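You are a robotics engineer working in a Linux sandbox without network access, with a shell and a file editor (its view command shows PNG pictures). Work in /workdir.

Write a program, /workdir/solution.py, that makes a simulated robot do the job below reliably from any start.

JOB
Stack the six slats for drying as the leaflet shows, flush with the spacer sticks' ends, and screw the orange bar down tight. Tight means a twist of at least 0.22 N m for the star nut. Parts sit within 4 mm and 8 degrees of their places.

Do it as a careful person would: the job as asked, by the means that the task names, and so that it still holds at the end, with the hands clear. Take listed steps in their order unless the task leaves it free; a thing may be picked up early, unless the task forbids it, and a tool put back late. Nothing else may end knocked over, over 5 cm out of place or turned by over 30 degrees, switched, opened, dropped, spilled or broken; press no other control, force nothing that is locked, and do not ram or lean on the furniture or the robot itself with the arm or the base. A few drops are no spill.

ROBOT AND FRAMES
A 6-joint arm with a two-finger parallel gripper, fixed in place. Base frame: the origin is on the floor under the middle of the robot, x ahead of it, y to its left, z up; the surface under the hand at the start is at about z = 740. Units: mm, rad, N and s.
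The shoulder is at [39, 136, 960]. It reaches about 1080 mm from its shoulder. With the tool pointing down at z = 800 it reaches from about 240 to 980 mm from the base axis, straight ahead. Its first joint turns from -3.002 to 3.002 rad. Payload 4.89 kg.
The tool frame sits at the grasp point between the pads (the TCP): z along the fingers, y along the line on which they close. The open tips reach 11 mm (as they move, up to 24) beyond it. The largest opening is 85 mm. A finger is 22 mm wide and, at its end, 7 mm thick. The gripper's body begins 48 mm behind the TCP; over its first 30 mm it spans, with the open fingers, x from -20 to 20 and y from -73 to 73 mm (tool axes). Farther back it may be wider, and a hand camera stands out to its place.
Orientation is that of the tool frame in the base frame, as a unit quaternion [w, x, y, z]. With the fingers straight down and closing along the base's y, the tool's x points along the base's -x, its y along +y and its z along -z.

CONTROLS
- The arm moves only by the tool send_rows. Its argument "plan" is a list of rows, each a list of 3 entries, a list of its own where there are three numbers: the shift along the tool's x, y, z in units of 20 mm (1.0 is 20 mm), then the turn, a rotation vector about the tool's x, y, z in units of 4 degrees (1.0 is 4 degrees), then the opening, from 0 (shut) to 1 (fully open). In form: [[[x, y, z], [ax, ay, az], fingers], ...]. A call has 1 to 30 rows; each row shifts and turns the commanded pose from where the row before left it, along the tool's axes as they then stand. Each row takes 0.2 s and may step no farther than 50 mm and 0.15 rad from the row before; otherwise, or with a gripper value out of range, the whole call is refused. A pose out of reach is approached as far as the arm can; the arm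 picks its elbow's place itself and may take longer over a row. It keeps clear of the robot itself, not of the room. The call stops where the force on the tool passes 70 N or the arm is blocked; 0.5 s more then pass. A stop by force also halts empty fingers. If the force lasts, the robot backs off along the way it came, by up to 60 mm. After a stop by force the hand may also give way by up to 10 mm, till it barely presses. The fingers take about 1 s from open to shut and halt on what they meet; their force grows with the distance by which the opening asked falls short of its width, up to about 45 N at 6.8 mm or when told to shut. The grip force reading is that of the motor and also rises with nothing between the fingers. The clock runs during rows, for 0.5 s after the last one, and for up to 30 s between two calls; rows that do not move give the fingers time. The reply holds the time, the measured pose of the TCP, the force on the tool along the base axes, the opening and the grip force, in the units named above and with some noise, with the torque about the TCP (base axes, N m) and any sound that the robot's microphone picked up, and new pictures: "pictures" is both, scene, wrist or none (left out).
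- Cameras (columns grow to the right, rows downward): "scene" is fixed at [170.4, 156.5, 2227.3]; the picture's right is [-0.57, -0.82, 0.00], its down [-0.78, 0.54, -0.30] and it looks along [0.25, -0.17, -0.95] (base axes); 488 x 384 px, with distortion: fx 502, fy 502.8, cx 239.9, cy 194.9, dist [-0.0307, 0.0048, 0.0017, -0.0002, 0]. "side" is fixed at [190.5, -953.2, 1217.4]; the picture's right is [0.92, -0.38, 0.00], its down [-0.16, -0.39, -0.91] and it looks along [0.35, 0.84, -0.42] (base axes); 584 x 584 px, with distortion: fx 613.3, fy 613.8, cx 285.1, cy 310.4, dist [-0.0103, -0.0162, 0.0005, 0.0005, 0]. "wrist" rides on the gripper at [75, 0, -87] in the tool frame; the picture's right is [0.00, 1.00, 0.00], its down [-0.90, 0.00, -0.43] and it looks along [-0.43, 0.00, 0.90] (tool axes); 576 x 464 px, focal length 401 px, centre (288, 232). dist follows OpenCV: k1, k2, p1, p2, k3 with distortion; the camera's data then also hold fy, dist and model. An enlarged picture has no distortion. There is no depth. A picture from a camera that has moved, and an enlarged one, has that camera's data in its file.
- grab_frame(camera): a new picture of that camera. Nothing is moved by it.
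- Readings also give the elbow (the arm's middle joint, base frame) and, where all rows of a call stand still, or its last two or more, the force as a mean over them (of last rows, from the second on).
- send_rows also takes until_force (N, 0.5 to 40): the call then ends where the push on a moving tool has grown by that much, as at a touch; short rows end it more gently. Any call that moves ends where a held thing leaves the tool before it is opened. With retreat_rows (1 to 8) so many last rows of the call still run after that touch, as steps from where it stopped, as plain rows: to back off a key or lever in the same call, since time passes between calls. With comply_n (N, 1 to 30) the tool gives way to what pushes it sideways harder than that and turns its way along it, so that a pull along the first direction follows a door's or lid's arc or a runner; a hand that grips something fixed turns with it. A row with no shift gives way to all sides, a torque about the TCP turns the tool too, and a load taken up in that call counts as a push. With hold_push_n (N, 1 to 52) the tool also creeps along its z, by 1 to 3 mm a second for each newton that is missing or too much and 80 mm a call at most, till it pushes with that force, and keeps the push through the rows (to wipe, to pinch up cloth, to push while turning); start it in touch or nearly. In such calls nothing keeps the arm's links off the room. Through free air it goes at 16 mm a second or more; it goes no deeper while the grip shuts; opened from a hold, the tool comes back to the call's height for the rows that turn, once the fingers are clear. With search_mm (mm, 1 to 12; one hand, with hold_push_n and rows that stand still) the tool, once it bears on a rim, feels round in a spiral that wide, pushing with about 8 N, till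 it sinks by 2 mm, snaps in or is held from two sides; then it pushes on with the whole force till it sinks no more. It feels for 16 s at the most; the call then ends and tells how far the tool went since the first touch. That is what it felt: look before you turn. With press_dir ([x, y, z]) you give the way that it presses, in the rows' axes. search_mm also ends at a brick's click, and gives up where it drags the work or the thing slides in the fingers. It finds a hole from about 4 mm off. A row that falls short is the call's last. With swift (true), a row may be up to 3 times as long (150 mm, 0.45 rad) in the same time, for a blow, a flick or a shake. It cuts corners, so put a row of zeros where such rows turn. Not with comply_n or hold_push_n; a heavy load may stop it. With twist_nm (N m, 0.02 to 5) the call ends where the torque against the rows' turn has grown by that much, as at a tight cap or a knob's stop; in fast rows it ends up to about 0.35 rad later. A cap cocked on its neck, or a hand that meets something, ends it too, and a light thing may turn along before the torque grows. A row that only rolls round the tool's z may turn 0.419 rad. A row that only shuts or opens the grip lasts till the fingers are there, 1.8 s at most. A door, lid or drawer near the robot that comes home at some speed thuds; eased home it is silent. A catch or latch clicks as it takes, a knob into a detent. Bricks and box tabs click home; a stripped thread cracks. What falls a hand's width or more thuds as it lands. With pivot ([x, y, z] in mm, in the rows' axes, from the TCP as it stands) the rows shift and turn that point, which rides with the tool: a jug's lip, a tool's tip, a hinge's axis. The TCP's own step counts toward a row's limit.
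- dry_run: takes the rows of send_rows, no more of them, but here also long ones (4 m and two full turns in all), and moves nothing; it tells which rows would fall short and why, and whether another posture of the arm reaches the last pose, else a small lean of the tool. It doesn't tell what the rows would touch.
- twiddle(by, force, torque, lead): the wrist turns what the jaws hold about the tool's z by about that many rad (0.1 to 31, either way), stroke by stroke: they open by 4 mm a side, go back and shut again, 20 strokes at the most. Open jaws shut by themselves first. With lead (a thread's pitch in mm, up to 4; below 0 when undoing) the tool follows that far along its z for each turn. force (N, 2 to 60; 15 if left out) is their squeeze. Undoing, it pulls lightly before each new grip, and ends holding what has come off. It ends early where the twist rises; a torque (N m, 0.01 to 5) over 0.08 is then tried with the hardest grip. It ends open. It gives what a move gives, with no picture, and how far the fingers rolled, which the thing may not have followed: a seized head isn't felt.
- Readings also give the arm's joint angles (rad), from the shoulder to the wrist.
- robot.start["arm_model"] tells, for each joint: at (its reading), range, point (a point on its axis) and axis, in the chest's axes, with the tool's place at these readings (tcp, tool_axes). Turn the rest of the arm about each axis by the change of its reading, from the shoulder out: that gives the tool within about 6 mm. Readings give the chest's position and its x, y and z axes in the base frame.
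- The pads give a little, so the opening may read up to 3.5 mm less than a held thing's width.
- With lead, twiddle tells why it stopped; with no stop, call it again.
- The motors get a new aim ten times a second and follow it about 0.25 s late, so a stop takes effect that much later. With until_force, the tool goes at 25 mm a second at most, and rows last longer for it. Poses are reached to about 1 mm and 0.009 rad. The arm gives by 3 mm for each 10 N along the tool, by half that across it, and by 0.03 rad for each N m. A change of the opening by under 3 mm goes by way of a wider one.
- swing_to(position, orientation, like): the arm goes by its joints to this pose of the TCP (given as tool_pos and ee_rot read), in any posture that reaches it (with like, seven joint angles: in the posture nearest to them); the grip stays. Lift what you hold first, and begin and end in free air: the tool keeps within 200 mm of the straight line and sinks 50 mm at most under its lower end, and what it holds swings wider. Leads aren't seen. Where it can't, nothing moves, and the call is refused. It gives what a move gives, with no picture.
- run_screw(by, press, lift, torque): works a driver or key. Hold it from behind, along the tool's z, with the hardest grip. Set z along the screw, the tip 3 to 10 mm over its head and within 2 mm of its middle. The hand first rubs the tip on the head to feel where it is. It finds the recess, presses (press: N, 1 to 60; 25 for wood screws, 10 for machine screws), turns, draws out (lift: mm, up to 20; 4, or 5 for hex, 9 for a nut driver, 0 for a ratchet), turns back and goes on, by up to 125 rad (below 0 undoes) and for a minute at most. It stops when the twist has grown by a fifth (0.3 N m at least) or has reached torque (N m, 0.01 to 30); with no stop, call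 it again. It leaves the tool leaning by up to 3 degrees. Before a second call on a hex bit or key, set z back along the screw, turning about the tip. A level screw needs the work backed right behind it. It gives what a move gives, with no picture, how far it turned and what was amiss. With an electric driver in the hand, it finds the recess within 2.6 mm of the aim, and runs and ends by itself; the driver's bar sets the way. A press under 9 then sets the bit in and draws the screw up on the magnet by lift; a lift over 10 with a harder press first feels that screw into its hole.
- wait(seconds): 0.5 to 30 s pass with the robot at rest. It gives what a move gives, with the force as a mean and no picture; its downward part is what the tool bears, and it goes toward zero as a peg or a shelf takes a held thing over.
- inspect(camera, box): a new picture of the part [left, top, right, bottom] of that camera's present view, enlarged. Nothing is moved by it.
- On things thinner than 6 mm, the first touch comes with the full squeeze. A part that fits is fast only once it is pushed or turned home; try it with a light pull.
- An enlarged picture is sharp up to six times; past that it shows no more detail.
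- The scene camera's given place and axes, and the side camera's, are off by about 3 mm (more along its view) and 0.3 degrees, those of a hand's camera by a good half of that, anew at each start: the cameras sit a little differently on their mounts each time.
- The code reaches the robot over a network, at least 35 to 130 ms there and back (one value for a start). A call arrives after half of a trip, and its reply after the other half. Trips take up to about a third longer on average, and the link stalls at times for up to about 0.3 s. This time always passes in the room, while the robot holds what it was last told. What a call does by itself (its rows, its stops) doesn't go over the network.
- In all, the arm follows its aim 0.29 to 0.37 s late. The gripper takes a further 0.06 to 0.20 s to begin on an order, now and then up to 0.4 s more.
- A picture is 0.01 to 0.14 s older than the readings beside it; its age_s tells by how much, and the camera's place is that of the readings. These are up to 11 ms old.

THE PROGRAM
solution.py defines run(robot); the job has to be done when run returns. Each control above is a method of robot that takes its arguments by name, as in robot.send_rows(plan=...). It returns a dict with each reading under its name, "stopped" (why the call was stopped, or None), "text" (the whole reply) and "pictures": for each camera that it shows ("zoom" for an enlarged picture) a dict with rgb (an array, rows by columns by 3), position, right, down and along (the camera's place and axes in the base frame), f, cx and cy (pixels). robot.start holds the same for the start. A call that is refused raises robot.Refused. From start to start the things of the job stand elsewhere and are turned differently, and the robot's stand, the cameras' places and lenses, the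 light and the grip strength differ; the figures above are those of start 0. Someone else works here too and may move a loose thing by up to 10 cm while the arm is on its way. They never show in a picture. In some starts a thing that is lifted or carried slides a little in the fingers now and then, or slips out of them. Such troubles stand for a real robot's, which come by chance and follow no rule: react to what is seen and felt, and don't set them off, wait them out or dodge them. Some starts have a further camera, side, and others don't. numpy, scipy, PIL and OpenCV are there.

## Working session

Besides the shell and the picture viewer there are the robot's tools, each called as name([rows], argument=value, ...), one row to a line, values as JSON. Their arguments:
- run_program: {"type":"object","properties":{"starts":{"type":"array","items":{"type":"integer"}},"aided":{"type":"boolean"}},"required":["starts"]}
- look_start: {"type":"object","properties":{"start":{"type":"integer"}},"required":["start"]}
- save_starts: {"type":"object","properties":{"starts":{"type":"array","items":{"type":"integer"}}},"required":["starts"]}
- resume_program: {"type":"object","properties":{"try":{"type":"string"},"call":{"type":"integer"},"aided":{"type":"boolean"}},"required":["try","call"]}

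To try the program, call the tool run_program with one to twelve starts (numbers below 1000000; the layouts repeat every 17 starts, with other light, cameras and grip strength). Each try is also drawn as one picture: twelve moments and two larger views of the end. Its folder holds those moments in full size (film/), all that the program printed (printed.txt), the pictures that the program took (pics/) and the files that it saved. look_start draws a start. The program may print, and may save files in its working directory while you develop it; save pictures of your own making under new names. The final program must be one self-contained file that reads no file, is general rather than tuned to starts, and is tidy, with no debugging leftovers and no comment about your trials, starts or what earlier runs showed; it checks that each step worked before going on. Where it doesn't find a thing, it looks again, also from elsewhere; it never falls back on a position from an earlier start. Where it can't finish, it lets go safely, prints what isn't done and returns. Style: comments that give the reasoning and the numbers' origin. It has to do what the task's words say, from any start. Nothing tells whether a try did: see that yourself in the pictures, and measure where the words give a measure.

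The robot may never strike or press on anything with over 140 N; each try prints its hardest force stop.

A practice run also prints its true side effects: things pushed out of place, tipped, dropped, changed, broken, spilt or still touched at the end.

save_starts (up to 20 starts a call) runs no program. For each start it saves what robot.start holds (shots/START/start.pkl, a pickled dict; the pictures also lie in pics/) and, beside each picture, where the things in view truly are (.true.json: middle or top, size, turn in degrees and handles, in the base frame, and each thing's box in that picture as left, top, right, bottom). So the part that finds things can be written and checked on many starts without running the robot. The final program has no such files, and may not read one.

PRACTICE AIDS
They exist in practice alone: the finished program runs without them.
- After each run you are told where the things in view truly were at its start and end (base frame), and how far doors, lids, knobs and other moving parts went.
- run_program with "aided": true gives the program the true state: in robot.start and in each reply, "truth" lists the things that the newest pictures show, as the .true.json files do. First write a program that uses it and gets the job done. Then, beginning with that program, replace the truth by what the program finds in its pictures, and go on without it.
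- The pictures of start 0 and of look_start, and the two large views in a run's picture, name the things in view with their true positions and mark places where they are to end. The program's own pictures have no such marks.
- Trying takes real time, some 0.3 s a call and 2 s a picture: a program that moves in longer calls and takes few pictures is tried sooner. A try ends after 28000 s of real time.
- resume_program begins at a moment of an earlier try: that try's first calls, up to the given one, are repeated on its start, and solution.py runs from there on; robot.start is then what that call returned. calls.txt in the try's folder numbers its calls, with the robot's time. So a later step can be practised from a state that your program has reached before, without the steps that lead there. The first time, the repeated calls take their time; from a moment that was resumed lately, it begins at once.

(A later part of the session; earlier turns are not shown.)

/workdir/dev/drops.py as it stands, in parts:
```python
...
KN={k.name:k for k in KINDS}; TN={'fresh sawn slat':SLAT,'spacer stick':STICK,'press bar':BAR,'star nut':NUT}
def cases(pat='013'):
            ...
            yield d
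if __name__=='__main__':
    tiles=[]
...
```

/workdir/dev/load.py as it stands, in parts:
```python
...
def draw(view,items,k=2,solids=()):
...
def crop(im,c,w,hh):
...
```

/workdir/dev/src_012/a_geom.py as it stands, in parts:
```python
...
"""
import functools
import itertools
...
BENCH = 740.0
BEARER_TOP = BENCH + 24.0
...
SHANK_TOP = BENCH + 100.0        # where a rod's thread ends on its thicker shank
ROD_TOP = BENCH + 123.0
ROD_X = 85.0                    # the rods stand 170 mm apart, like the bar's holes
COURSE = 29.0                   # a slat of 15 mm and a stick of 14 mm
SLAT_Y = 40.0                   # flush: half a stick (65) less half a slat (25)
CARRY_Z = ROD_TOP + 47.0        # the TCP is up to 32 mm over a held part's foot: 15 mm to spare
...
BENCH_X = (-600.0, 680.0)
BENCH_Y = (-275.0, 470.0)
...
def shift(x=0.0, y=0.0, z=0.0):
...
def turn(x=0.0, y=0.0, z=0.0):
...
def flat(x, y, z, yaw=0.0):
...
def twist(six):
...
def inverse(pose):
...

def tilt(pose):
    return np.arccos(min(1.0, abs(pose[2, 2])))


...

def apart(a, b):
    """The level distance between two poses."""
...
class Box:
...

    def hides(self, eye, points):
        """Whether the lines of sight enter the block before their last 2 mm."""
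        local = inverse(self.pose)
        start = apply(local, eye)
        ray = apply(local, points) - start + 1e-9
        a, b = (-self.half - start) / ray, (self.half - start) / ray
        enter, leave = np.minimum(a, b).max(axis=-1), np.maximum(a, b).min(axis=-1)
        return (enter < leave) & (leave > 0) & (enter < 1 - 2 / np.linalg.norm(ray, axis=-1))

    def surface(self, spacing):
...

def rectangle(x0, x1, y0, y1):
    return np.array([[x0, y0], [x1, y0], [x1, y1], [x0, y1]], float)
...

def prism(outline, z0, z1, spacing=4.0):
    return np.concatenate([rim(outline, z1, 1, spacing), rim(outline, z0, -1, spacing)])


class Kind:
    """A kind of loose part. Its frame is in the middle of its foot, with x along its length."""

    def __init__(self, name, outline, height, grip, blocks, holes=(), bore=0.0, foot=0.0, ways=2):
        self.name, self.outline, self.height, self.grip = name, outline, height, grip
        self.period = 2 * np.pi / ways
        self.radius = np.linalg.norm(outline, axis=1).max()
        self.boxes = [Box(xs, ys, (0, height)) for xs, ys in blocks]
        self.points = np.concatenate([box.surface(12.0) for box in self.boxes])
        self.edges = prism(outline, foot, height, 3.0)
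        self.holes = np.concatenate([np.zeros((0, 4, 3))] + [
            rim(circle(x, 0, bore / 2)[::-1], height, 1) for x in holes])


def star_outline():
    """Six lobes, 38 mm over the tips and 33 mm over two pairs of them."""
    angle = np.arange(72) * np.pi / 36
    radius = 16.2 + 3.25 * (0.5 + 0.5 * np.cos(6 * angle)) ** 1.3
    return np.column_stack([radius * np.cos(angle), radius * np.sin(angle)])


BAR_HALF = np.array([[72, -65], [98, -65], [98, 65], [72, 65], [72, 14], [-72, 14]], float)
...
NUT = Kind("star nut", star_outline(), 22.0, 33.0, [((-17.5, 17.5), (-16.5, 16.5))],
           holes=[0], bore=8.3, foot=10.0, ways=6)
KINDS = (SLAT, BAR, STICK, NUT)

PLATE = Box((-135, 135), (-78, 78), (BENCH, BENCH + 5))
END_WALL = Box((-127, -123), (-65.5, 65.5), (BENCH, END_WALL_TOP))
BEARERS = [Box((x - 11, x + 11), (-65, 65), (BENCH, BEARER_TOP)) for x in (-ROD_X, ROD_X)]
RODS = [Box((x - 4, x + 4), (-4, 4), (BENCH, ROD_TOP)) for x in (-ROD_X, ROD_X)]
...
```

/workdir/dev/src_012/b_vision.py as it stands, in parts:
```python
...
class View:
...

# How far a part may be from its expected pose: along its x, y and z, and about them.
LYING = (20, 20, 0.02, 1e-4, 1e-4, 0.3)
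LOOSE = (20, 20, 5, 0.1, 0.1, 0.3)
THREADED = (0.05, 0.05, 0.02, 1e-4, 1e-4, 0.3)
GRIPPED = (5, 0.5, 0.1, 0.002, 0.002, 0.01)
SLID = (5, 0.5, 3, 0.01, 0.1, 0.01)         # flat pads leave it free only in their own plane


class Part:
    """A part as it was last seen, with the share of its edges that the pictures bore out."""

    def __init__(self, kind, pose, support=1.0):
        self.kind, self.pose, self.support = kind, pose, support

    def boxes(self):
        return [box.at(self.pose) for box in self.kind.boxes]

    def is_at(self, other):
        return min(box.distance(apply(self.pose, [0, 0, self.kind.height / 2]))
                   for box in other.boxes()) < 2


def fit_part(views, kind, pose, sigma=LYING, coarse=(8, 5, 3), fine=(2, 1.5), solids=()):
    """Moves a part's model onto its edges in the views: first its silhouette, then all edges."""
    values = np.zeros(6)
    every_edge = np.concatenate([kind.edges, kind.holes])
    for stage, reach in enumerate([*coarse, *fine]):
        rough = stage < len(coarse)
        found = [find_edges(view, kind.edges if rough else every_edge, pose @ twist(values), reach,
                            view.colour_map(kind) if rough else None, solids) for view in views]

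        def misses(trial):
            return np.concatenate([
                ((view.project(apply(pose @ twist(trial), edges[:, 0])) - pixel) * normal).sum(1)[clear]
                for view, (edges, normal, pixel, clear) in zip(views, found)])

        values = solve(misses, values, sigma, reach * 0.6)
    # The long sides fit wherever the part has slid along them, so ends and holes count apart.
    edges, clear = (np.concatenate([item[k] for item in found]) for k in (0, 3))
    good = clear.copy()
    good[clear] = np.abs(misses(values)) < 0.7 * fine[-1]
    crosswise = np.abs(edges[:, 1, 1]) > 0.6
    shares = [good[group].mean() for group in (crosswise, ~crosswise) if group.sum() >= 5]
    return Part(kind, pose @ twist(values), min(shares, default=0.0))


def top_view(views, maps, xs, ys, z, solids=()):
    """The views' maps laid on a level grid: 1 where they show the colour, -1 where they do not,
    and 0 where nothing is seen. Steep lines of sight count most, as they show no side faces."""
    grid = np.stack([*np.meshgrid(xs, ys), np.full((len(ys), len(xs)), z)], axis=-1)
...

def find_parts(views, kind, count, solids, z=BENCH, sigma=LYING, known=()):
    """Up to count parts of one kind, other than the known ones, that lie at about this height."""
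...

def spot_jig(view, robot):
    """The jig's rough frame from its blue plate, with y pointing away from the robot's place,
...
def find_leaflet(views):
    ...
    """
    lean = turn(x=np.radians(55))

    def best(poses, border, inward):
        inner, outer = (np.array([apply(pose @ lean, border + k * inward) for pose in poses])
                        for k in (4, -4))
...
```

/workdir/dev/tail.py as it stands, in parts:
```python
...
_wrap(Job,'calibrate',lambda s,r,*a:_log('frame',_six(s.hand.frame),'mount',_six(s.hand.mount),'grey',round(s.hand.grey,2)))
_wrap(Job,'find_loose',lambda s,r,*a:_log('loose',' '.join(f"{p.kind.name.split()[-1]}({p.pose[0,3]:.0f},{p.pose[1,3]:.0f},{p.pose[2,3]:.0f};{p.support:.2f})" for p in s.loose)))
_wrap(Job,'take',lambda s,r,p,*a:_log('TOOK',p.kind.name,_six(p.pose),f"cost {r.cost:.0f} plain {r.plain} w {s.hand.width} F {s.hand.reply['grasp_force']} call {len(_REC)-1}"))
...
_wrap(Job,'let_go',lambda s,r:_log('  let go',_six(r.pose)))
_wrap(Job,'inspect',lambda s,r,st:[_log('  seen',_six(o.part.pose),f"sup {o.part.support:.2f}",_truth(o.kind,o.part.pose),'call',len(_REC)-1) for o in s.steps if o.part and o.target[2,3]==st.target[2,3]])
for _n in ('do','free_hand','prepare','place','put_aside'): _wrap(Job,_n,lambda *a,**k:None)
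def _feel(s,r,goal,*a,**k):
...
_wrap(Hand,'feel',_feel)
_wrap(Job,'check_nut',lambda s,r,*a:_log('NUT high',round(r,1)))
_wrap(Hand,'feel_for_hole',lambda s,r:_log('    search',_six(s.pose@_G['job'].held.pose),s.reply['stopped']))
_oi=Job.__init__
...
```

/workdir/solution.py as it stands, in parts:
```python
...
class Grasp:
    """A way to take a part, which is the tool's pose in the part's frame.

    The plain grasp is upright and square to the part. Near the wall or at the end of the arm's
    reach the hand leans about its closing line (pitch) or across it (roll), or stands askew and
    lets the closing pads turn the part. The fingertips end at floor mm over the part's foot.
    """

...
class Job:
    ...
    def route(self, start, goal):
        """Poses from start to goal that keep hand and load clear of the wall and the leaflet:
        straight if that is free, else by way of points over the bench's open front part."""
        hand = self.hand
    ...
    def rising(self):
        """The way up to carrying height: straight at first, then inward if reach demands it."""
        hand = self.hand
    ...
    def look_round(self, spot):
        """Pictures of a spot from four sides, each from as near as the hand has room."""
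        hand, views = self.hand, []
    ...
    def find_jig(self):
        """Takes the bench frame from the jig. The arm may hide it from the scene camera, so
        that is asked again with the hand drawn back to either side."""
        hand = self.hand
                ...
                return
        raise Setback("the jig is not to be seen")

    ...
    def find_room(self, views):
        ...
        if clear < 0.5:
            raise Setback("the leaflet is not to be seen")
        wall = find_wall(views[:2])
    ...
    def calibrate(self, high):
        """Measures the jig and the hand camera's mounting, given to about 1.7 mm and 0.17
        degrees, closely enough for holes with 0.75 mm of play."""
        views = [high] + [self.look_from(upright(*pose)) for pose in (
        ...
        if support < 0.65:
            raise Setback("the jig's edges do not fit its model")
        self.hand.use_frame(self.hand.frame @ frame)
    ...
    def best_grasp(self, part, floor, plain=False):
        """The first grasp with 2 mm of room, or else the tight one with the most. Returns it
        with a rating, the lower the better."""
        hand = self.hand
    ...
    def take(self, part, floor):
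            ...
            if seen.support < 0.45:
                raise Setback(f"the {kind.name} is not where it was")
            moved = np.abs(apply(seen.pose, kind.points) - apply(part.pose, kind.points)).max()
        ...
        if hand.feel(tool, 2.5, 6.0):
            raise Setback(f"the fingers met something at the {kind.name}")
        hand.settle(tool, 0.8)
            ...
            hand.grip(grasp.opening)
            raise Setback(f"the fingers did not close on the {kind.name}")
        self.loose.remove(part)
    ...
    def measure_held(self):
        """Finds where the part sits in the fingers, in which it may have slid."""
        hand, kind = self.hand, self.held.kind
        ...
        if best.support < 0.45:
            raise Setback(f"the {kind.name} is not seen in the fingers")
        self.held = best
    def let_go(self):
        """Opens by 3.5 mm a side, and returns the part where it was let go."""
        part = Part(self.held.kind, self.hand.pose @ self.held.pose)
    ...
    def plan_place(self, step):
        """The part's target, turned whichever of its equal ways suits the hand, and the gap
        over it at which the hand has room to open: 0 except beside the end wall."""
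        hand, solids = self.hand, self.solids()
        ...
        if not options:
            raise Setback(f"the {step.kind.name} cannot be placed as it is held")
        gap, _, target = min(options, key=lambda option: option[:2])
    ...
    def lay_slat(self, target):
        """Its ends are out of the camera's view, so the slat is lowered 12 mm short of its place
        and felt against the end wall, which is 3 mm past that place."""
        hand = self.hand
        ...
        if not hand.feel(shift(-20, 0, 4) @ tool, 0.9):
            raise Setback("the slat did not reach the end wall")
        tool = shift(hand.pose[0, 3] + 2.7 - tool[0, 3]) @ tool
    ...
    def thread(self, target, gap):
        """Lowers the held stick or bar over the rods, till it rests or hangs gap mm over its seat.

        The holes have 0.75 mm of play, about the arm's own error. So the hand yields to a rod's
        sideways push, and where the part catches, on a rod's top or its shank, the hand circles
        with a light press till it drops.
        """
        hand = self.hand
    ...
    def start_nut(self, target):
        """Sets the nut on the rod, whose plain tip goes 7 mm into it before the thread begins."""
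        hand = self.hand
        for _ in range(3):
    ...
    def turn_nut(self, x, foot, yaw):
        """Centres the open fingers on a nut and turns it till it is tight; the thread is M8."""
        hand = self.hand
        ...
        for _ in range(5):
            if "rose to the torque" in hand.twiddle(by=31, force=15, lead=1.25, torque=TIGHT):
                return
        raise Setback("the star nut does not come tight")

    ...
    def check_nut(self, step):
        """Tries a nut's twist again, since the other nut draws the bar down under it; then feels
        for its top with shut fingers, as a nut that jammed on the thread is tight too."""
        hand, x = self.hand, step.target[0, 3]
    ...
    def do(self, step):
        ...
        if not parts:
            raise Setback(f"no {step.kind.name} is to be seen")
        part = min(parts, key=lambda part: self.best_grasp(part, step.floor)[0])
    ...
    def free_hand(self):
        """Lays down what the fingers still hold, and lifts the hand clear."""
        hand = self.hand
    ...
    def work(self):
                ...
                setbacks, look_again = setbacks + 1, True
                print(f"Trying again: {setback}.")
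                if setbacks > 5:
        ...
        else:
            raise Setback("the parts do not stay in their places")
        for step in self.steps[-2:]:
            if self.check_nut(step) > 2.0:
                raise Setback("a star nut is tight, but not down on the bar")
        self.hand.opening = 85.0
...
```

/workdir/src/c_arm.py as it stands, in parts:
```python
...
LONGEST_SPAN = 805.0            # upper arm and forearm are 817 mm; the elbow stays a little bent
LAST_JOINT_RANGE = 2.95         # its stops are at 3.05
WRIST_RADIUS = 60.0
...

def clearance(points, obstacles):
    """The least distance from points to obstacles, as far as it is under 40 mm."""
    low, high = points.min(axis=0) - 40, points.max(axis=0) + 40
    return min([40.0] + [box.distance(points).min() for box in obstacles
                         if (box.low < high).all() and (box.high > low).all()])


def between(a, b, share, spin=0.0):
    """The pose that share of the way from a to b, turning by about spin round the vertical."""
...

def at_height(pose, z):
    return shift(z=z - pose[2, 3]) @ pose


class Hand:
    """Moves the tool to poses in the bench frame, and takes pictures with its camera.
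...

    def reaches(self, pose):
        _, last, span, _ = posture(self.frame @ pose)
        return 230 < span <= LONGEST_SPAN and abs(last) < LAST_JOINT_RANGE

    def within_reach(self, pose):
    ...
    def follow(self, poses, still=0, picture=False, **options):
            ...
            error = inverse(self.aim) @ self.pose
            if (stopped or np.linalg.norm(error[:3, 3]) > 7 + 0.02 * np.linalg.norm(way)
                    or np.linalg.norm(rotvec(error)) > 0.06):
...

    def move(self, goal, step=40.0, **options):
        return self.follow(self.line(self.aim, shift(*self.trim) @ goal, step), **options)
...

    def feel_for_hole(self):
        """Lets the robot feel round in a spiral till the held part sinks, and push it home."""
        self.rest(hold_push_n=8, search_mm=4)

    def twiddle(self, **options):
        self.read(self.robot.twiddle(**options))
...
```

View /workdir/dev/a.png

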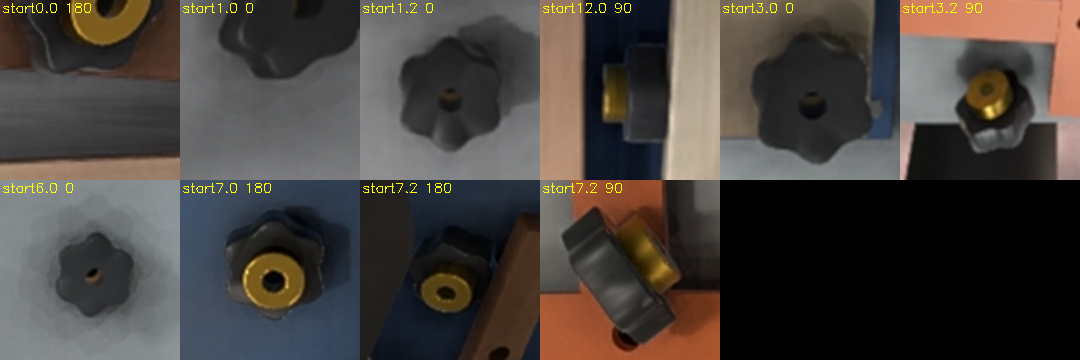

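```bash
cd /workdir; python3 - <<'E'
import glob,json
print({str(json.load(open(f)).get('dist')) for f in glob.glob('shots/*/pics/*wrist.json')+glob.glob('runs/013*/pics/000*wrist.json')})
p='src/a_geom.py'; s=open(p).read()
s=s.replace('''    def hides(self, eye, points):
        """Whether the lines of sight enter the block before their last 2 mm."""
        local = inverse(self.pose)
        start = apply(local, eye)
        ray = apply(local, points) - start + 1e-9
        a, b = (-self.half - start) / ray, (self.half - start) / ray
        enter, leave = np.minimum(a, b).max(axis=-1), np.maximum(a, b).min(axis=-1)
        return (enter < leave) & (leave > 0) & (enter < 1 - 2 / np.linalg.norm(ray, axis=-1))
''','''    def entry(self, eye, rays):
        """At what multiple of its length each ray from the eye enters the block, if at all."""
        start, rays = apply(inverse(self.pose), eye), rays @ self.pose[:3, :3] + 1e-9
        a, b = (-self.half - start) / rays, (self.half - start) / rays
        enter, leave = np.minimum(a, b).max(axis=-1), np.maximum(a, b).min(axis=-1)
        return np.where((enter < leave) & (leave > 0), enter, np.inf)

    def hides(self, eye, points):
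        """Whether the lines of sight enter the block before their last 2 mm."""
        return self.entry(eye, points - eye) < 1 - 2 / np.linalg.norm(points - eye, axis=-1)
''')
s=s.replace('''def prism(outline, z0, z1, spacing=4.0):
    return np.concatenate([rim(outline, z1, 1, spacing), rim(outline, z0, -1, spacing)])
''','''def corners(outline, z0, z1):
    """Samples of a prism's upright edges, where its outline turns outward by a right angle."""
    samples = []
    for a, b, c in zip(np.roll(outline, 1, axis=0), outline, np.roll(outline, -1, axis=0)):
        (ux, uy), (vx, vy) = (way / np.linalg.norm(way) for way in (b - a, c - b))
        if ux * vy - uy * vx > 0.9:
            samples += [[[*b, z], [0, 0, 1], [uy, -ux, 0], [vy, -vx, 0]]
                        for z in np.arange(z0 + 2.5, z1 - 1, 3.0)]
    return np.array(samples, float).reshape(-1, 4, 3)


def prism(outline, z0, z1):
    return np.concatenate([rim(outline, z1, 1, 3.0), rim(outline, z0, -1, 3.0),
                           corners(outline, z0, z1)])
''')
s=s.replace('''    def __init__(self, name, outline, height, grip, blocks, holes=(), bore=0.0, foot=0.0, ways=2):''','''    def __init__(self, name, outline, height, grip, blocks, holes=(), bore=0.0, foot=0.0, ways=2):''')
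s=s.replace("self.edges = prism(outline, foot, height, 3.0)","self.edges = prism(outline, foot, height)")
s=s.replace('''KINDS = (SLAT, BAR, STICK, NUT)
''','''KINDS = (SLAT, BAR, STICK, NUT)
# The nut stands on a brass collar, 22 mm across. The knob hides it from steeper than 30 degrees.
COLLAR = rim(circle(0, 0, 11.0), 0.0, -1)
COLLAR[:, 3] = 0.87 * COLLAR[:, 3] + 0.5 * COLLAR[:, 2]
''')
open(p,'w').write(s)
p='src/b_vision.py'; s=open(p).read()
s=s.replace("crosswise = np.abs(edges[:, 1, 1]) > 0.6","crosswise = np.abs(edges[:, 1, 0]) < 0.8")
s=s.replace('''def spot_jig(view, robot):''','''class Surplus:
    """What a view shows of one kind of part beyond the things that are known to be there.

    Its maps hold that kind's colour (1), other colours (-1), and the picture's edges as the
    cosine and sine of their doubled direction. What known things account for is left at 0.
    """

    def __init__(self, view, kind, parts, solids):
        self.view, self.kind = view, kind
        p, (rows, columns) = view.picture, view.light.shape
        u, v = np.meshgrid(np.arange(1, columns, 2) - p["cx"], np.arange(1, rows, 2) - p["cy"])
        rays = np.stack([u, v, np.full(u.shape, p["f"])], axis=-1) / p["f"] @ view.camera[:3, :3].T

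        def depth(boxes):
            return np.min([np.full(u.shape, 1e4)]
                          + [box.entry(view.camera[:3, 3], rays) for box in boxes], axis=0)

        def full(image):
            return cv2.resize(np.float32(image), (columns, rows), interpolation=cv2.INTER_NEAREST)

        alike = depth(box for part in parts if part.kind is kind for box in part.boxes())
        scene = depth([BENCH_TOP, *solids, *view.fingers]
                      + [box for part in parts if part.kind is not kind for box in part.boxes()])
        nearest = np.minimum(alike, scene).clip(1.0)
        self.depth = full(nearest)
        # Over a flat face the inverse depth is linear, so its Laplacian marks the known edges.
        creases = full(np.abs(cv2.Laplacian(1 / nearest, cv2.CV_64F)) * nearest > 2e-3)
        fresh = 1 - cv2.dilate(creases, np.ones((2, 2)))
        unclaimed = 1 - cv2.dilate(full(alike < scene), np.ones((5, 5)))
        colours = [np.minimum(2 * view.colour_map(which) - 1, unclaimed) for which in (kind, BAR)]
        log = np.log(view.rgb + 10)
        dx, dy = (cv2.Sobel(log, cv2.CV_32F, *order) / 8 for order in ((1, 0), (0, 1)))
        cosine, sine = (dy * dy - dx * dx).sum(axis=2), (-2 * dx * dy).sum(axis=2)
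        power = np.hypot(cosine, sine) + 1e-9
        # Wood grain and soft shadows stay under a slope of about 0.04.
        weight = fresh * ramp(np.sqrt(power), 0.04, 0.12) / power
        self.sharp = np.dstack([*colours, cosine * weight, sine * weight]).astype(np.float32)
        self.blur(1.0)

    def blur(self, sigma):
        self.maps = cv2.GaussianBlur(self.sharp, (0, 0), sigma) * [1, 1, sigma ** 0.5, sigma ** 0.5]

    def score(self, poses, edges, colour=0):
        """For many poses at once, how well the edges and their faces' colour are borne out."""
        p, local = self.view.picture, np.float32(inverse(self.view.camera) @ poses)
        point, along, *normals = (np.float32(edges[:, k]) @ local[:, :3, :3].transpose(0, 2, 1)
                                  for k in range(4))
        point += local[:, None, :3, 3]

        def read(points):
            depth = np.maximum(points[..., 2], 1)
            u, v = (np.int32(points[..., k] / depth * p["f"] + centre)
                    for k, centre in enumerate((p["cx"], p["cy"])))
            row, column = v.clip(0, self.depth.shape[0] - 1), u.clip(0, self.depth.shape[1] - 1)
            seen = (row == v) & (column == u) & (depth < self.depth[row, column] + 3)
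            return self.maps[row, column] * seen[..., None]

        sight = point / -np.linalg.norm(point, axis=2, keepdims=True)
        facing = [np.einsum("ijk,ijk->ij", normal, sight).clip(0) for normal in normals]
        faces = sum(read(point - 4 * normals[1 - k])[..., colour] * facing[k] for k in (0, 1))
        x, y = (along[..., k] - along[..., 2] * point[..., k] / point[..., 2] for k in (0, 1))
        maps = read(point)
        lines = (maps[..., 2] * (x * x - y * y) + maps[..., 3] * 2 * x * y) / (x * x + y * y + 0.05)
        return (faces + lines * (facing[0] + facing[1] > 0)).sum(axis=1)


def likely_spots(surpluses, count):
    """The places with the most of a kind's colour that no known part accounts for."""
    xs, ys = np.arange(*BENCH_X, 4.0), np.arange(*BENCH_Y, 4.0)
    amount = 0.0
    for z in (BENCH + 10, BENCH + 45, BENCH + 80, BENCH + 115):
        evidence = top_view([s.view for s in surpluses], [s.sharp[..., 0].clip(0) for s in surpluses],
                            xs, ys, z)
        amount = np.maximum(amount, cv2.GaussianBlur(evidence.clip(0), (0, 0),
                                                     surpluses[0].kind.radius / 10))
    for _ in range(count):
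        row, column = np.unravel_index(amount.argmax(), amount.shape)
        yield np.array([xs[column], ys[row]])
        amount[np.hypot(xs - xs[column], (ys - ys[row])[:, None]) < 90] = 0


def find_fallen(surpluses, spot, solids):
    """A part that lies near the spot in any attitude, on whatever it has landed.

    Many guesses climb toward a better score by random steps, first on blurred maps and then,
    the best of them only, on sharper ones. The winners are fitted to the pictures' edges.
    """
    kind, random = surpluses[0].kind, np.random.default_rng(0)
    edges = kind.edges[random.permutation(len(kind.edges))[:90]]
    middle = shift(z=kind.height / 2)
    levers = np.array([1, 1, 1, 20, 0.7 * kind.radius, 0.7 * kind.radius])

    def poses_of(shifts, rotations):
        poses = np.tile(np.eye(4), (len(shifts), 1, 1))
        poses[:, :3, :3], poses[:, :3, 3] = rotations.as_matrix(), shifts
        return poses

    def rate(poses):
        total = sum(s.score(poses, edges) for s in surpluses)
        if kind is NUT:
            total += sum(s.score(poses, COLLAR, 1) for s in surpluses)
        lowest = (poses[:, 2, :3] @ edges[:, 0].T).min(axis=1) + poses[:, 2, 3]
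        return total / len(surpluses) - 2 * np.maximum(BENCH - lowest, 0)

    count = 8000
    angles = np.column_stack([random.uniform(0, 2 * np.pi, count), random.normal(0, 0.15, count),
                              random.choice([0, 0, 0.5, 1], count) * np.pi + random.normal(0, 0.2, count)])
    shifts = np.column_stack([spot + random.normal(0, 15 + 0.3 * kind.radius, (count, 2)),
                              BENCH + 7 + 125 * random.random(count) ** 2])
    poses = poses_of(shifts, Rotation.from_euler("ZYX", angles)) @ inverse(middle)
    for sigma, keep, rounds in ((7.0, 500, 25), (3.5, 150, 50), (1.5, 40, 90)):
        for surplus in surpluses:
            surplus.blur(sigma)
        rating = rate(poses)
        best = np.argsort(-rating)[:keep]
        poses, rating = poses[best], rating[best]
        for _ in range(rounds):
            steps = (random.normal(0, sigma, (keep, 6)) * random.uniform(0.3, 2.5, (keep, 1))
                     * (random.random((keep, 6)) < 0.5) / levers)
            trial = poses @ middle @ poses_of(steps[:, :3], Rotation.from_rotvec(steps[:, 3:]))
            trial = trial @ inverse(middle)
            new = rate(trial)
            poses[new > rating], rating = trial[new > rating], np.maximum(new, rating)
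    views = [s.view for s in surpluses]
    parts = [fit_part(views, kind, pose, FALLEN, (), (4, 3, 2, 2), solids)
             for pose in poses[np.argsort(-rating)[:5]]]
    rating = rate(np.array([part.pose for part in parts]))
    parts[rating.argmax()].rating = rating.max()
    return parts[rating.argmax()]


def spot_jig(view, robot):''')
s=s.replace("LOOSE = (20, 20, 5, 0.1, 0.1, 0.3)","LOOSE = (20, 20, 5, 0.1, 0.1, 0.3)\nFALLEN = (3, 3, 3, 0.1, 0.05, 0.05)")
open(p,'w').write(s)
p='src/a_geom.py'; s=open(p).read()
s=s.replace("PLATE = Box((-135","BENCH_TOP = Box((-900, 900), (-900, 900), (0, BENCH))\nPLATE = Box((-135")
open(p,'w').write(s)
E
cat > dev/t9.py <<'E'
exec(open('/workdir/dev/drops.py').read().split("if __name__")[0])
tiles=[]
sel=sys.argv[1:] 
for d in cases():
    if sel and not any(d['name'].startswith('start'+x) for x in sel): continue
    h=d['h']; kind=d['kind']; close=[h.view(r) for r in d['close']]; surv=[h.view(r) for r in d['survey']]
    known=[Part(KN[n],p) for n,p in d['known']+d['stack']]
    known=[p for p in known if any(t[0] is p.kind and np.linalg.norm(apply(p.pose,[0,0,p.kind.height/2])-t[1])<6 for t in d['truth'])]
    solids=d['room']+JIG_SOLIDS+[PLATE]
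    new=[t for t in d['new'] if t[0] is kind]
    if not new: continue
    t0=time.time()
    S=[Surplus(v,kind,known,solids) for v in surv]; spots=list(likely_spots(S,3)); t1=time.time()
    t=min(new,key=lambda t:np.linalg.norm(t[1][:2]-d['spot']))
    ds=[int(np.linalg.norm(s-t[1][:2])) for s in spots]; spot=spots[int(np.argmin(ds))]
    S=[s for s in S+[Surplus(v,kind,known,solids) for v in close] if s.view.sees(np.array([[*spot,760.]]))[0]]; t2=time.time()
    p=find_fallen(S,spot,solids+[b for q in known for b in q.boxes()]); c=apply(p.pose,[0,0,kind.height/2])
    t=min(new,key=lambda t:np.linalg.norm(t[1]-c)); ti=np.degrees(np.arccos(p.pose[2,2]))
    print(d['name'],kind.name[-5:],'spots',ds,'views',len(S),'err',(c-t[1]).round().astype(int),'tilt',round(ti),t[3],f"sup {p.support:.2f} rate {p.rating:.0f} t {t1-t0:.0f} {t2-t1:.0f} {time.time()-t2:.0f}",flush=True)
    v=max((s.view for s in S),key=lambda v:v.sees(apply(p.pose,kind.points)).mean()); im=cv2.resize(crop(draw(v,[(kind.edges,p.pose)],1),v.project(c),*[min(440,int(kind.radius*4))]*2),(220,220)); cv2.putText(im,d['name'],(2,12),0,.45,(0,255,255)); tiles.append(im)
while len(tiles)%6: tiles.append(tiles[0]*0)
cv2.imwrite('dev/a.png' if not sel or sel[0]=='0' else 'dev/b.png',np.vstack([np.hstack(tiles[i:i+6]) for i in range(0,len(tiles),6)]))
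E
(OMP_NUM_THREADS=1 python3 dev/t9.py 0 1 > /tmp/a.txt 2>&1 &  OMP_NUM_THREADS=1 python3 dev/t9.py 3 6 7 > /tmp/b.txt 2>&1; wait); cat /tmp/a.txt /tmp/b.txt
```

```text
{'None'}
start0.0 r nut spots [604, 525, 299] views 3 err [-113  279  -15] tilt 20 180 sup 1.00 rate 11 t 3 1 4
start0.1 stick spots [25, 66, 394] views 5 err [0 0 0] tilt 89 90 sup 0.84 rate 78 t 3 1 5
start0.2 slat spots [834, 61, 29] views 6 err [1 0 1] tilt 170 170 sup 0.80 rate 82 t 2 1 8
start0.3 stick spots [6, 91, 83] views 5 err [0 0 0] tilt 176 0 sup 0.89 rate 84 t 3 1 5
start0.4 slat spots [685, 601, 658] views 1 err [706 -12   2] tilt 116 86 sup 0.12 rate 40 t 2 1 1
start1.0 r nut spots [3, 352, 448] views 2 err [-1  0 -2] tilt 5 0 sup 0.85 rate 96 t 2 1 2
start1.1 stick spots [33, 242, 58] views 8 err [0 0 1] tilt 179 0 sup 0.72 rate 51 t 3 1 8
start1.2 r nut spots [4, 513, 423] views 5 err [0 0 0] tilt 3 0 sup 0.90 rate 91 t 2 1 5
start1.3 stick spots [1, 93, 92] views 6 err [ 0 -1  0] tilt 178 0 sup 0.71 rate 88 t 2 1 7
start1.4 slat spots [566, 22, 68] views 6 err [ 0 -1  0] tilt 177 2 sup 0.93 rate 71 t 2 1 6
start1.5 slat spots [1004, 26, 916] views 5 err [ 0 -1  1] tilt 164 16 sup 0.98 rate 84 t 2 1 5
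start12.0 r nut spots [496, 402, 14] views 7 err [-2 -1  1] tilt 88 90 sup 0.64 rate 48 t 2 1 6
start12.1 stick spots [21, 70, 374] views 7 err [-1  0  0] tilt 177 0 sup 0.89 rate 77 t 2 1 6
start12.2 slat spots [698, 64, 614] views 7 err [0 0 1] tilt 167 12 sup 0.87 rate 68 t 2 1 7
start12.3 stick spots [3, 94, 86] views 6 err [0 0 0] tilt 176 180 sup 0.84 rate 87 t 2 1 4
start12.4 slat spots [1024, 33, 939] views 6 err [0 0 0] tilt 179 0 sup 0.89 rate 72 t 2 1 5
start12.5 slat spots [861, 9, 301] views 7 err [0 0 1] tilt 179 180 sup 0.89 rate 77 t 2 1 6
start3.0 r nut spots [6, 535, 459] views 7 err [0 0 0] tilt 1 0 sup 0.90 rate 64 t 3 1 7
start3.1 stick spots [22, 314, 67] views 6 err [1 0 1] tilt 176 176 sup 0.84 rate 86 t 2 1 6
start3.2 r nut spots [731, 291, 622] views 3 err [-269   91   37] tilt 93 90 sup 0.68 rate 13 t 2 1 3
start3.3 slat spots [4, 453, 86] views 6 err [0 0 0] tilt 179 180 sup 0.94 rate 84 t 3 1 9
start3.4 s bar spots [57, 59, 144] views 7 err [ 0 -1  1] tilt 1 1 sup 0.91 rate 80 t 2 1 9
start6.0 r nut spots [655, 4, 565] views 1 err [-1  2  2] tilt 18 0 sup 0.90 rate 95 t 2 1 1
start6.1 stick spots [39, 53, 529] views 5 err [0 0 0] tilt 90 90 sup 0.88 rate 75 t 2 1 6
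start6.2 slat spots [14, 77, 104] views 7 err [ 0 -1  0] tilt 171 8 sup 0.93 rate 79 t 3 1 8
start6.3 stick spots [13, 459, 77] views 5 err [0 0 0] tilt 179 180 sup 0.88 rate 82 t 2 1 4
start6.4 s bar spots [64, 35, 78] views 5 err [0 0 1] tilt 1 1 sup 0.97 rate 90 t 2 1 6
start6.5 slat spots [297, 389, 499] views 3 err [164 230  35] tilt 44 100 sup 0.43 rate 14 t 2 1 2
start7.0 r nut spots [465, 398, 259] views 4 err [ 66 256   5] tilt 122 180 sup 0.00 rate 13 t 2 1 3
start7.1 stick spots [301, 228, 208] views 3 err [ -80 -275   64] tilt 152 23 sup 0.00 rate 1 t 2 1 2
start7.2 r nut spots [618, 549, 11] views 5 err [-1  0  1] tilt 89 90 sup 0.82 rate 44 t 2 1 4
start7.3 stick spots [44, 46, 81] views 7 err [ 0 -1 -1] tilt 164 164 sup 0.82 rate 57 t 2 1 5
start7.4 s bar spots [50, 52, 74] views 4 err [-1  0  0] tilt 172 8 sup 0.95 rate 95 t 2 1 4
start7.5 slat spots [25, 992, 93] views 4 err [-1  0  0] tilt 170 8 sup 0.90 rate 93 t 2 1 3
```

```bash
cd /workdir; python3 - <<'E'
p='src/b_vision.py'; s=open(p).read()
a=s.index('def likely_spots'); b=s.index('def find_fallen')
s=s[:a]+'''def likely_spots(surpluses, near, count):
    """The places with the most of a kind's colour that no known part accounts for. A dropped
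    part seldom bounces over 150 mm, so places near to where it was lost count more."""
    xs, ys = np.arange(*BENCH_X, 4.0), np.arange(*BENCH_Y, 4.0)
    views, kind = [surplus.view for surplus in surpluses], surpluses[0].kind
    maps = [(surplus.sharp[..., :1 + (kind is NUT)].max(axis=2).clip(0) + 1) / 2 for surplus in surpluses]
    amount = np.max([cv2.GaussianBlur(top_view(views, maps, xs, ys, BENCH + z) ** 2, (0, 0), kind.radius / 10)
                     for z in (10, 35, 60, 85, 110)], axis=0)

    def distance(point):
        return np.hypot(xs - point[0], (ys - point[1])[:, None])

    if near is not None:
        amount *= 0.2 + np.exp(-0.5 * (distance(near) / 130) ** 2)
    for _ in range(count):
        row, column = np.unravel_index(amount.argmax(), amount.shape)
        yield np.array([xs[column], ys[row]])
        amount[distance([xs[column], ys[row]]) < 40 + kind.radius] = 0


'''+s[b:]
open(p,'w').write(s)
s=open('dev/t9.py').read()
s=s.replace("for v in surv]; spots=list(likely_spots(S,3))","for v in surv+close]; spots=list(likely_spots(S,d['spot'],3))").replace("S+[Surplus(v,kind,known,solids) for v in close]","S").replace("ds=[int(","t=min(new,key=lambda t:np.linalg.norm(t[1][:2]-d['spot'])); ds=[int(")
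open('dev/t9.py','w').write(s)
E
(OMP_NUM_THREADS=1 python3 dev/t9.py 0 1 > /tmp/a.txt 2>&1 &  OMP_NUM_THREADS=1 python3 dev/t9.py 3 6 7 > /tmp/b.txt 2>&1; wait); cat /tmp/a.txt /tmp/b.txt | sed 's/ t .*//; s/views/v/; s/start//'
```

```text
0.0 r nut spots [136, 86, 166] v 5 err [ -70 -111  -18] tilt 179 180 sup 0.54 rate 15
0.1 stick spots [21, 85, 426] v 5 err [0 0 0] tilt 89 90 sup 0.84 rate 78
0.2 slat spots [3, 834, 166] v 6 err [1 0 1] tilt 170 170 sup 0.81 rate 82
0.3 stick spots [15, 111, 93] v 5 err [0 0 0] tilt 176 0 sup 0.89 rate 83
0.4 slat spots [17, 685, 220] v 7 err [0 1 0] tilt 94 86 sup 0.93 rate 62
1.0 r nut spots [1, 386, 432] v 4 err [-1  0 -1] tilt 1 0 sup 0.87 rate 75
1.1 stick spots [21, 244, 84] v 8 err [0 0 1] tilt 179 0 sup 0.71 rate 51
1.2 r nut spots [10, 341, 399] v 5 err [0 0 1] tilt 2 0 sup 0.88 rate 92
1.3 stick spots [5, 101, 344] v 6 err [ 0 -1  0] tilt 178 0 sup 0.72 rate 88
1.4 slat spots [19, 566, 144] v 6 err [ 0 -1  0] tilt 178 2 sup 0.92 rate 71
1.5 slat spots [26, 1004, 528] v 5 err [ 0 -1  1] tilt 164 16 sup 0.98 rate 84
12.0 r nut spots [2, 169, 142] v 7 err [-1 -1  1] tilt 89 90 sup 0.63 rate 49
12.1 stick spots [5, 100, 372] v 7 err [-1  0  0] tilt 177 0 sup 0.89 rate 77
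12.2 slat spots [50, 698, 113] v 7 err [0 0 1] tilt 167 12 sup 0.87 rate 68
12.3 stick spots [5, 250, 100] v 6 err [0 0 0] tilt 176 180 sup 0.83 rate 87
12.4 slat spots [27, 1024, 312] v 6 err [0 0 0] tilt 179 0 sup 0.90 rate 72
12.5 slat spots [14, 861, 290] v 7 err [0 0 1] tilt 179 180 sup 0.88 rate 77
3.0 r nut spots [2, 208, 167] v 6 err [0 0 0] tilt 1 0 sup 0.91 rate 75
3.1 stick spots [18, 87, 277] v 6 err [0 0 1] tilt 176 176 sup 0.84 rate 86
3.2 r nut spots [166, 51, 121] v 5 err [1 1 3] tilt 104 90 sup 0.64 rate 19
3.3 slat spots [9, 445, 163] v 6 err [0 0 0] tilt 179 180 sup 0.94 rate 84
3.4 s bar spots [49, 108, 231] v 7 err [ 0 -1  1] tilt 1 1 sup 0.91 rate 80
6.0 r nut spots [258, 286, 354] v 7 err [257  63  -5] tilt 171 0 sup 0.61 rate 3
6.1 stick spots [31, 74, 125] v 5 err [0 0 0] tilt 90 90 sup 0.88 rate 75
6.2 slat spots [3, 232, 324] v 7 err [ 0 -1  0] tilt 171 8 sup 0.94 rate 79
6.3 stick spots [24, 83, 458] v 5 err [0 0 0] tilt 179 180 sup 0.87 rate 82
6.4 s bar spots [44, 113, 146] v 5 err [0 0 1] tilt 1 1 sup 0.97 rate 90
6.5 slat spots [88, 80, 290] v 7 err [ 0 -1  0] tilt 170 9 sup 0.91 rate 52
7.0 r nut spots [5, 132, 122] v 7 err [-1  0  1] tilt 180 180 sup 0.81 rate 86
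7.1 stick spots [7, 282, 226] v 7 err [0 0 0] tilt 157 23 sup 0.84 rate 49
7.2 r nut spots [38, 34, 38] v 5 err [-1  0  1] tilt 89 90 sup 0.82 rate 44
7.3 stick spots [52, 54, 292] v 7 err [-1 -1 -1] tilt 163 164 sup 0.82 rate 56
7.4 s bar spots [49, 109, 518] v 5 err [-1  0  0] tilt 8 8 sup 0.97 rate 83
7.5 slat spots [21, 992, 166] v 4 err [-1  0  0] tilt 170 8 sup 0.90 rate 93
```

```bash
cd /workdir; python3 - <<'E'
p='src/b_vision.py'; s=open(p).read()
# ---- priors and Part
a=s.index('# How far a part may be from its expected pose'); b=s.index('def fit_part')
s=s[:a]+'''# How far a part may be from its expected pose: along its x, y and z, and about them.
LYING = (20, 20, 0.02, 1e-4, 1e-4, 0.3)
FALLEN = (3, 3, 3, 0.1, 0.05, 0.05)
THREADED = (0.05, 0.05, 0.02, 1e-4, 1e-4, 0.3)
GRIPPED = (5, 0.5, 0.1, 0.002, 0.002, 0.01)
SLID = (5, 0.5, 3, 0.01, 0.1, 0.01)         # flat pads leave it free only in their own plane


class Part:
    """A part as it was last seen, with the share of its edges that the pictures bore out."""

    def __init__(self, kind, pose, support=1.0):
        self.kind, self.pose, self.support = kind, pose, support

    def boxes(self):
        return [box.at(self.pose) for box in self.kind.boxes]

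    def points(self):
        return apply(self.pose, self.kind.points)

    def middle(self):
        return apply(self.pose, [0, 0, self.kind.height / 2])

    def laid_at(self, z):
        return Part(self.kind, flat(*self.middle()[:2], z, heading(self.pose)), self.support)

    def strays(self, other):
        """The farthest that a point of the part is from the same point of the other."""
        return np.linalg.norm(self.points() - other.points(), axis=1).max()

    def lies_at(self, z):
        """Whether it lies level and upright at this height, as closely as pictures tell."""
        return self.strays(self.laid_at(z)) < 3.5

    def freedom(self):
        return LYING if self.pose[2, 2] > 0.999 else FALLEN


'''+s[b:]
s=s.replace('''    return Part(kind, pose @ twist(values), min(shares, default=0.0))
''','''    return Part(kind, pose @ twist(values), min(shares, default=0.0))


def best_of(parts):
    return max(parts, key=lambda part: part.support)
''')
a=s.index('def find_parts'); b=s.index('class Surplus')
s=s[:a]+'''def find_lying(views, kind, count, solids):
    """Up to count parts of one kind that lie flat on the bench, apart from the known solids."""
    cell = 3.0 if kind in (SLAT, BAR) else 2.0
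    xs, ys = np.arange(*BENCH_X, cell), np.arange(*BENCH_Y, cell)
    evidence = top_view(views, [view.colour_map(kind) for view in views], xs, ys,
                        BENCH + kind.height - 4, solids)
    rated = []
    for column, row, yaw, score in match_outline(evidence, kind.outline, cell, kind.period,
                                                 count + 2, 0.35):
        part = fit_part(views, kind, flat(xs[column], ys[row], BENCH, yaw), solids=solids)
        rated.append((score * part.support, part))
    parts = []
    # True parts rate over 0.4, and shadows and the leaflet's drawings under 0.3. A part that lies
    # on its side or on another one has under 0.6 of its edges where a flat one would.
    for rating, part in sorted(rated, key=lambda item: -item[0]):
        taken = solids + [box for other in parts for box in other.boxes()]
        if rating > 0.33 and part.support > 0.6 and clearance(part.points(), taken) > -4:
            parts.append(part)
    return parts[:count]


'''+s[b:]
a=s.index('        alike = depth(box for part'); b=s.index('        log = np.log(view.rgb + 10)')
s=s[:a]+'''        depths = {each: depth(box for part in parts if part.kind is each for box in part.boxes())
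                  for each in KINDS}
        nearest = np.min([depth([BENCH_TOP, *solids, *view.fingers]), *depths.values()], axis=0)
        nearest = nearest.clip(1.0)
        self.depth = full(nearest)
        # Over a flat face the inverse depth is linear, so its Laplacian marks the known edges.
        creases = full(np.abs(cv2.Laplacian(1 / nearest, cv2.CV_64F)) * nearest > 2e-3)
        fresh = 1 - cv2.dilate(creases, np.ones((2, 2)))
        # The second colour is for the nut's brass, which is as warm as the bar's paint.
        colours = [np.minimum(2 * view.colour_map(each) - 1,
                              1 - cv2.dilate(full(depths[each] <= nearest), np.ones((5, 5))))
                   for each in (kind, BAR)]
'''+s[b:]
a=s.index('def likely_spots'); b=s.index('def spot_jig')
s=s[:a]+'''def likely_spots(surpluses, near, count):
    """The places with the most of a kind's colour that no known part accounts for. A dropped
    part seldom bounces over 150 mm, so places near to where it was lost count more."""
    xs, ys = np.arange(*BENCH_X, 4.0), np.arange(*BENCH_Y, 4.0)
    views, kind = [surplus.view for surplus in surpluses], surpluses[0].kind
    colours = 2 if kind is NUT else 1
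    maps = [(surplus.sharp[..., :colours].max(axis=2).clip(0) + 1) / 2 for surplus in surpluses]
    amount = np.max([cv2.GaussianBlur(top_view(views, maps, xs, ys, BENCH + z) ** 2, (0, 0),
                                      kind.radius / 10) for z in (10, 35, 60, 85, 110)], axis=0)

    def distance(point):
        return np.hypot(xs - point[0], (ys - point[1])[:, None])

    if near is not None:
        amount *= 0.2 + np.exp(-0.5 * (distance(near) / 130) ** 2)
    for _ in range(count):
        row, column = np.unravel_index(amount.argmax(), amount.shape)
        yield np.array([xs[column], ys[row]])
        amount[distance([xs[column], ys[row]]) < 40 + kind.radius] = 0


def find_fallen(surpluses, spot, solids):
    """A part that lies near the spot in any attitude, on whatever it has landed.

    Many guesses climb toward a better score by random steps, first on blurred maps and then,
    the best of them only, on sharper ones. The winners are fitted to the pictures' edges.
    """
    kind, random = surpluses[0].kind, np.random.default_rng(0)
    surpluses = [s for s in surpluses if s.view.sees(np.array([[*spot[:2], BENCH + 20]]))[0]]
    if not surpluses:
        return Part(kind, flat(*spot[:2], BENCH), 0.0)
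    edges = kind.edges[random.permutation(len(kind.edges))[:90]]
    middle = shift(z=kind.height / 2)
    levers = np.array([1, 1, 1, 20, 0.7 * kind.radius, 0.7 * kind.radius])

    def about_middle(shifts, rotations):
        poses = np.tile(np.eye(4), (len(shifts), 1, 1))
        poses[:, :3, :3], poses[:, :3, 3] = rotations.as_matrix(), shifts
        return poses @ inverse(middle)

    def rate(poses):
        total = sum(surplus.score(poses, edges) for surplus in surpluses)
        if kind is NUT:
            total += sum(surplus.score(poses, COLLAR, 1) for surplus in surpluses)
        lowest = (poses[:, 2, :3] @ edges[:, 0].T).min(axis=1) + poses[:, 2, 3]
        return total / len(surpluses) - 2 * np.maximum(BENCH - lowest, 0)

    count = 8000
    rolls = random.choice([0, 0, np.pi / 2, np.pi], count) + random.normal(0, 0.2, count)
    angles = np.column_stack([random.uniform(0, 2 * np.pi, count), random.normal(0, 0.15, count),
                              rolls])
    places = np.column_stack([spot[:2] + random.normal(0, 15 + 0.3 * kind.radius, (count, 2)),
                              BENCH + 7 + 125 * random.random(count) ** 2])
    poses = about_middle(places, Rotation.from_euler("ZYX", angles))
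    for sigma, keep, rounds in ((7.0, 500, 25), (3.5, 150, 50), (1.5, 40, 90)):
        for surplus in surpluses:
            surplus.blur(sigma)
        rating = rate(poses)
        best = np.argsort(-rating)[:keep]
        poses, rating = poses[best], rating[best]
        for _ in range(rounds):
            steps = (random.normal(0, sigma, (keep, 6)) * random.uniform(0.3, 2.5, (keep, 1))
                     * (random.random((keep, 6)) < 0.5) / levers)
            trial = poses @ middle @ about_middle(steps[:, :3], Rotation.from_rotvec(steps[:, 3:]))
            new = rate(trial)
            poses[new > rating], rating = trial[new > rating], np.maximum(new, rating)
    parts = [fit_part([s.view for s in surpluses], kind, pose, FALLEN, (), (4, 3, 2, 2), solids)
             for pose in poses[np.argsort(-rating)[:5]]]
    rating = rate(np.array([part.pose for part in parts]))
    part = parts[rating.argmax()]
    # A true part scores 45 to 95 on its 90 samples, a shadow or a known part's edge under 20.
    part.support *= np.clip(rating.max() / 45, 0, 1)
    # Of the attitudes that look alike, the one with z up is taken, and then the one with y up.
    part.pose = max((part.pose @ same for same in kind.symmetries),
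                    key=lambda pose: pose[2, 2] + pose[2, 1])
    return part


'''+s[b:]
open(p,'w').write(s)

p='src/a_geom.py'; s=open(p).read()
a=s.index('class Kind:'); b=s.index('def star_outline')
s=s[:a]+'''class Kind:
    """A kind of loose part. Its frame is in the middle of its foot, with x along its length.

    Its body has the outline from the height neck upward; one without a neck is alike both ways up.
    """

    def __init__(self, name, outline, height, grip, blocks, holes=(), bore=0.0, neck=0.0, ways=2):
        self.name, self.outline, self.height, self.grip = name, outline, height, grip
        self.period = 2 * np.pi / ways
        self.ways = [turn(z=k * self.period) for k in range(ways)]
        flipped = [] if neck else [way @ shift(z=height) @ turn(x=np.pi) for way in self.ways]
        self.symmetries = self.ways + flipped
        self.radius = np.linalg.norm(outline, axis=1).max()
        self.boxes = [Box(xs, ys, (0, height)) for xs, ys in blocks]
        self.points = np.concatenate([box.surface(12.0) for box in self.boxes])
        self.edges = prism(outline, neck, height)
        self.holes = np.concatenate([np.zeros((0, 4, 3))] + [
            rim(circle(x, 0, bore / 2)[::-1], height, 1) for x in holes])


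'''+s[b:]
s=s.replace("bore=8.3, foot=10.0","bore=8.3, neck=10.0")
s=s.replace('''def rectangle(x0''','''def clearance(points, obstacles):
    """The least distance from points to obstacles, as far as it is under 40 mm."""
    low, high = points.min(axis=0) - 40, points.max(axis=0) + 40
    return min([40.0] + [box.distance(points).min() for box in obstacles
                         if (box.low < high).all() and (box.high > low).all()])


def rectangle(x0''')
s=s.replace('''def tilt(pose):
    return np.arccos(min(1.0, abs(pose[2, 2])))
''','''def lean(tool):
    """The angle between the fingers and straight down."""
    return np.arccos(np.clip(-tool[2, 2], -1, 1))
''')
s=s.replace('''def apart(a, b):''','''def at_height(pose, z):
    return shift(z=z - pose[2, 3]) @ pose


def apart(a, b):''')
open(p,'w').write(s)
p='src/b_vision.py'; s=open(p).read()
s=s.replace("lean = turn(x=np.radians(55))","slope = turn(x=np.radians(55))").replace("pose @ lean","pose @ slope")
open(p,'w').write(s)

p='src/c_arm.py'; s=open(p).read()
a=s.index('def clearance'); b=s.index('def between'); s=s[:a]+s[b:]
a=s.index('def at_height'); b=s.index('class Hand'); s=s[:a]+s[b:]
s=s.replace("> 7 + 0.02 * np.linalg.norm(way)","> 10 + 0.02 * np.linalg.norm(way)")
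s=s.replace('''    def move(self, goal, step=40.0, **options):''','''    def shed_drift(self):
        """Each touch leaves the robot's aim a little off the one kept here. In free air, what
        exceeds the arm's own error (1 mm, 0.009 rad) is put down to that."""
        error = inverse(self.aim) @ self.pose
        six, own = np.r_[error[:3, 3], rotvec(error)], np.repeat([1.0, 0.007], 3)
        self.aim = self.aim @ twist(six - np.clip(six, -own, own))

    def move(self, goal, step=40.0, **options):''')
s=s.replace('''    def feel_for_hole(self):
        """Lets the robot feel round in a spiral till the held part sinks, and push it home."""
        self.rest(hold_push_n=8, search_mm=4)

''','')
s=s.replace('''    def reaches(self, pose):
        _, last, span, _ = posture(self.frame @ pose)
        return 230 < span <= LONGEST_SPAN and abs(last) < LAST_JOINT_RANGE
''','''    def reaches(self, pose, spare=0.0):
        _, last, span, _ = posture(self.frame @ pose)
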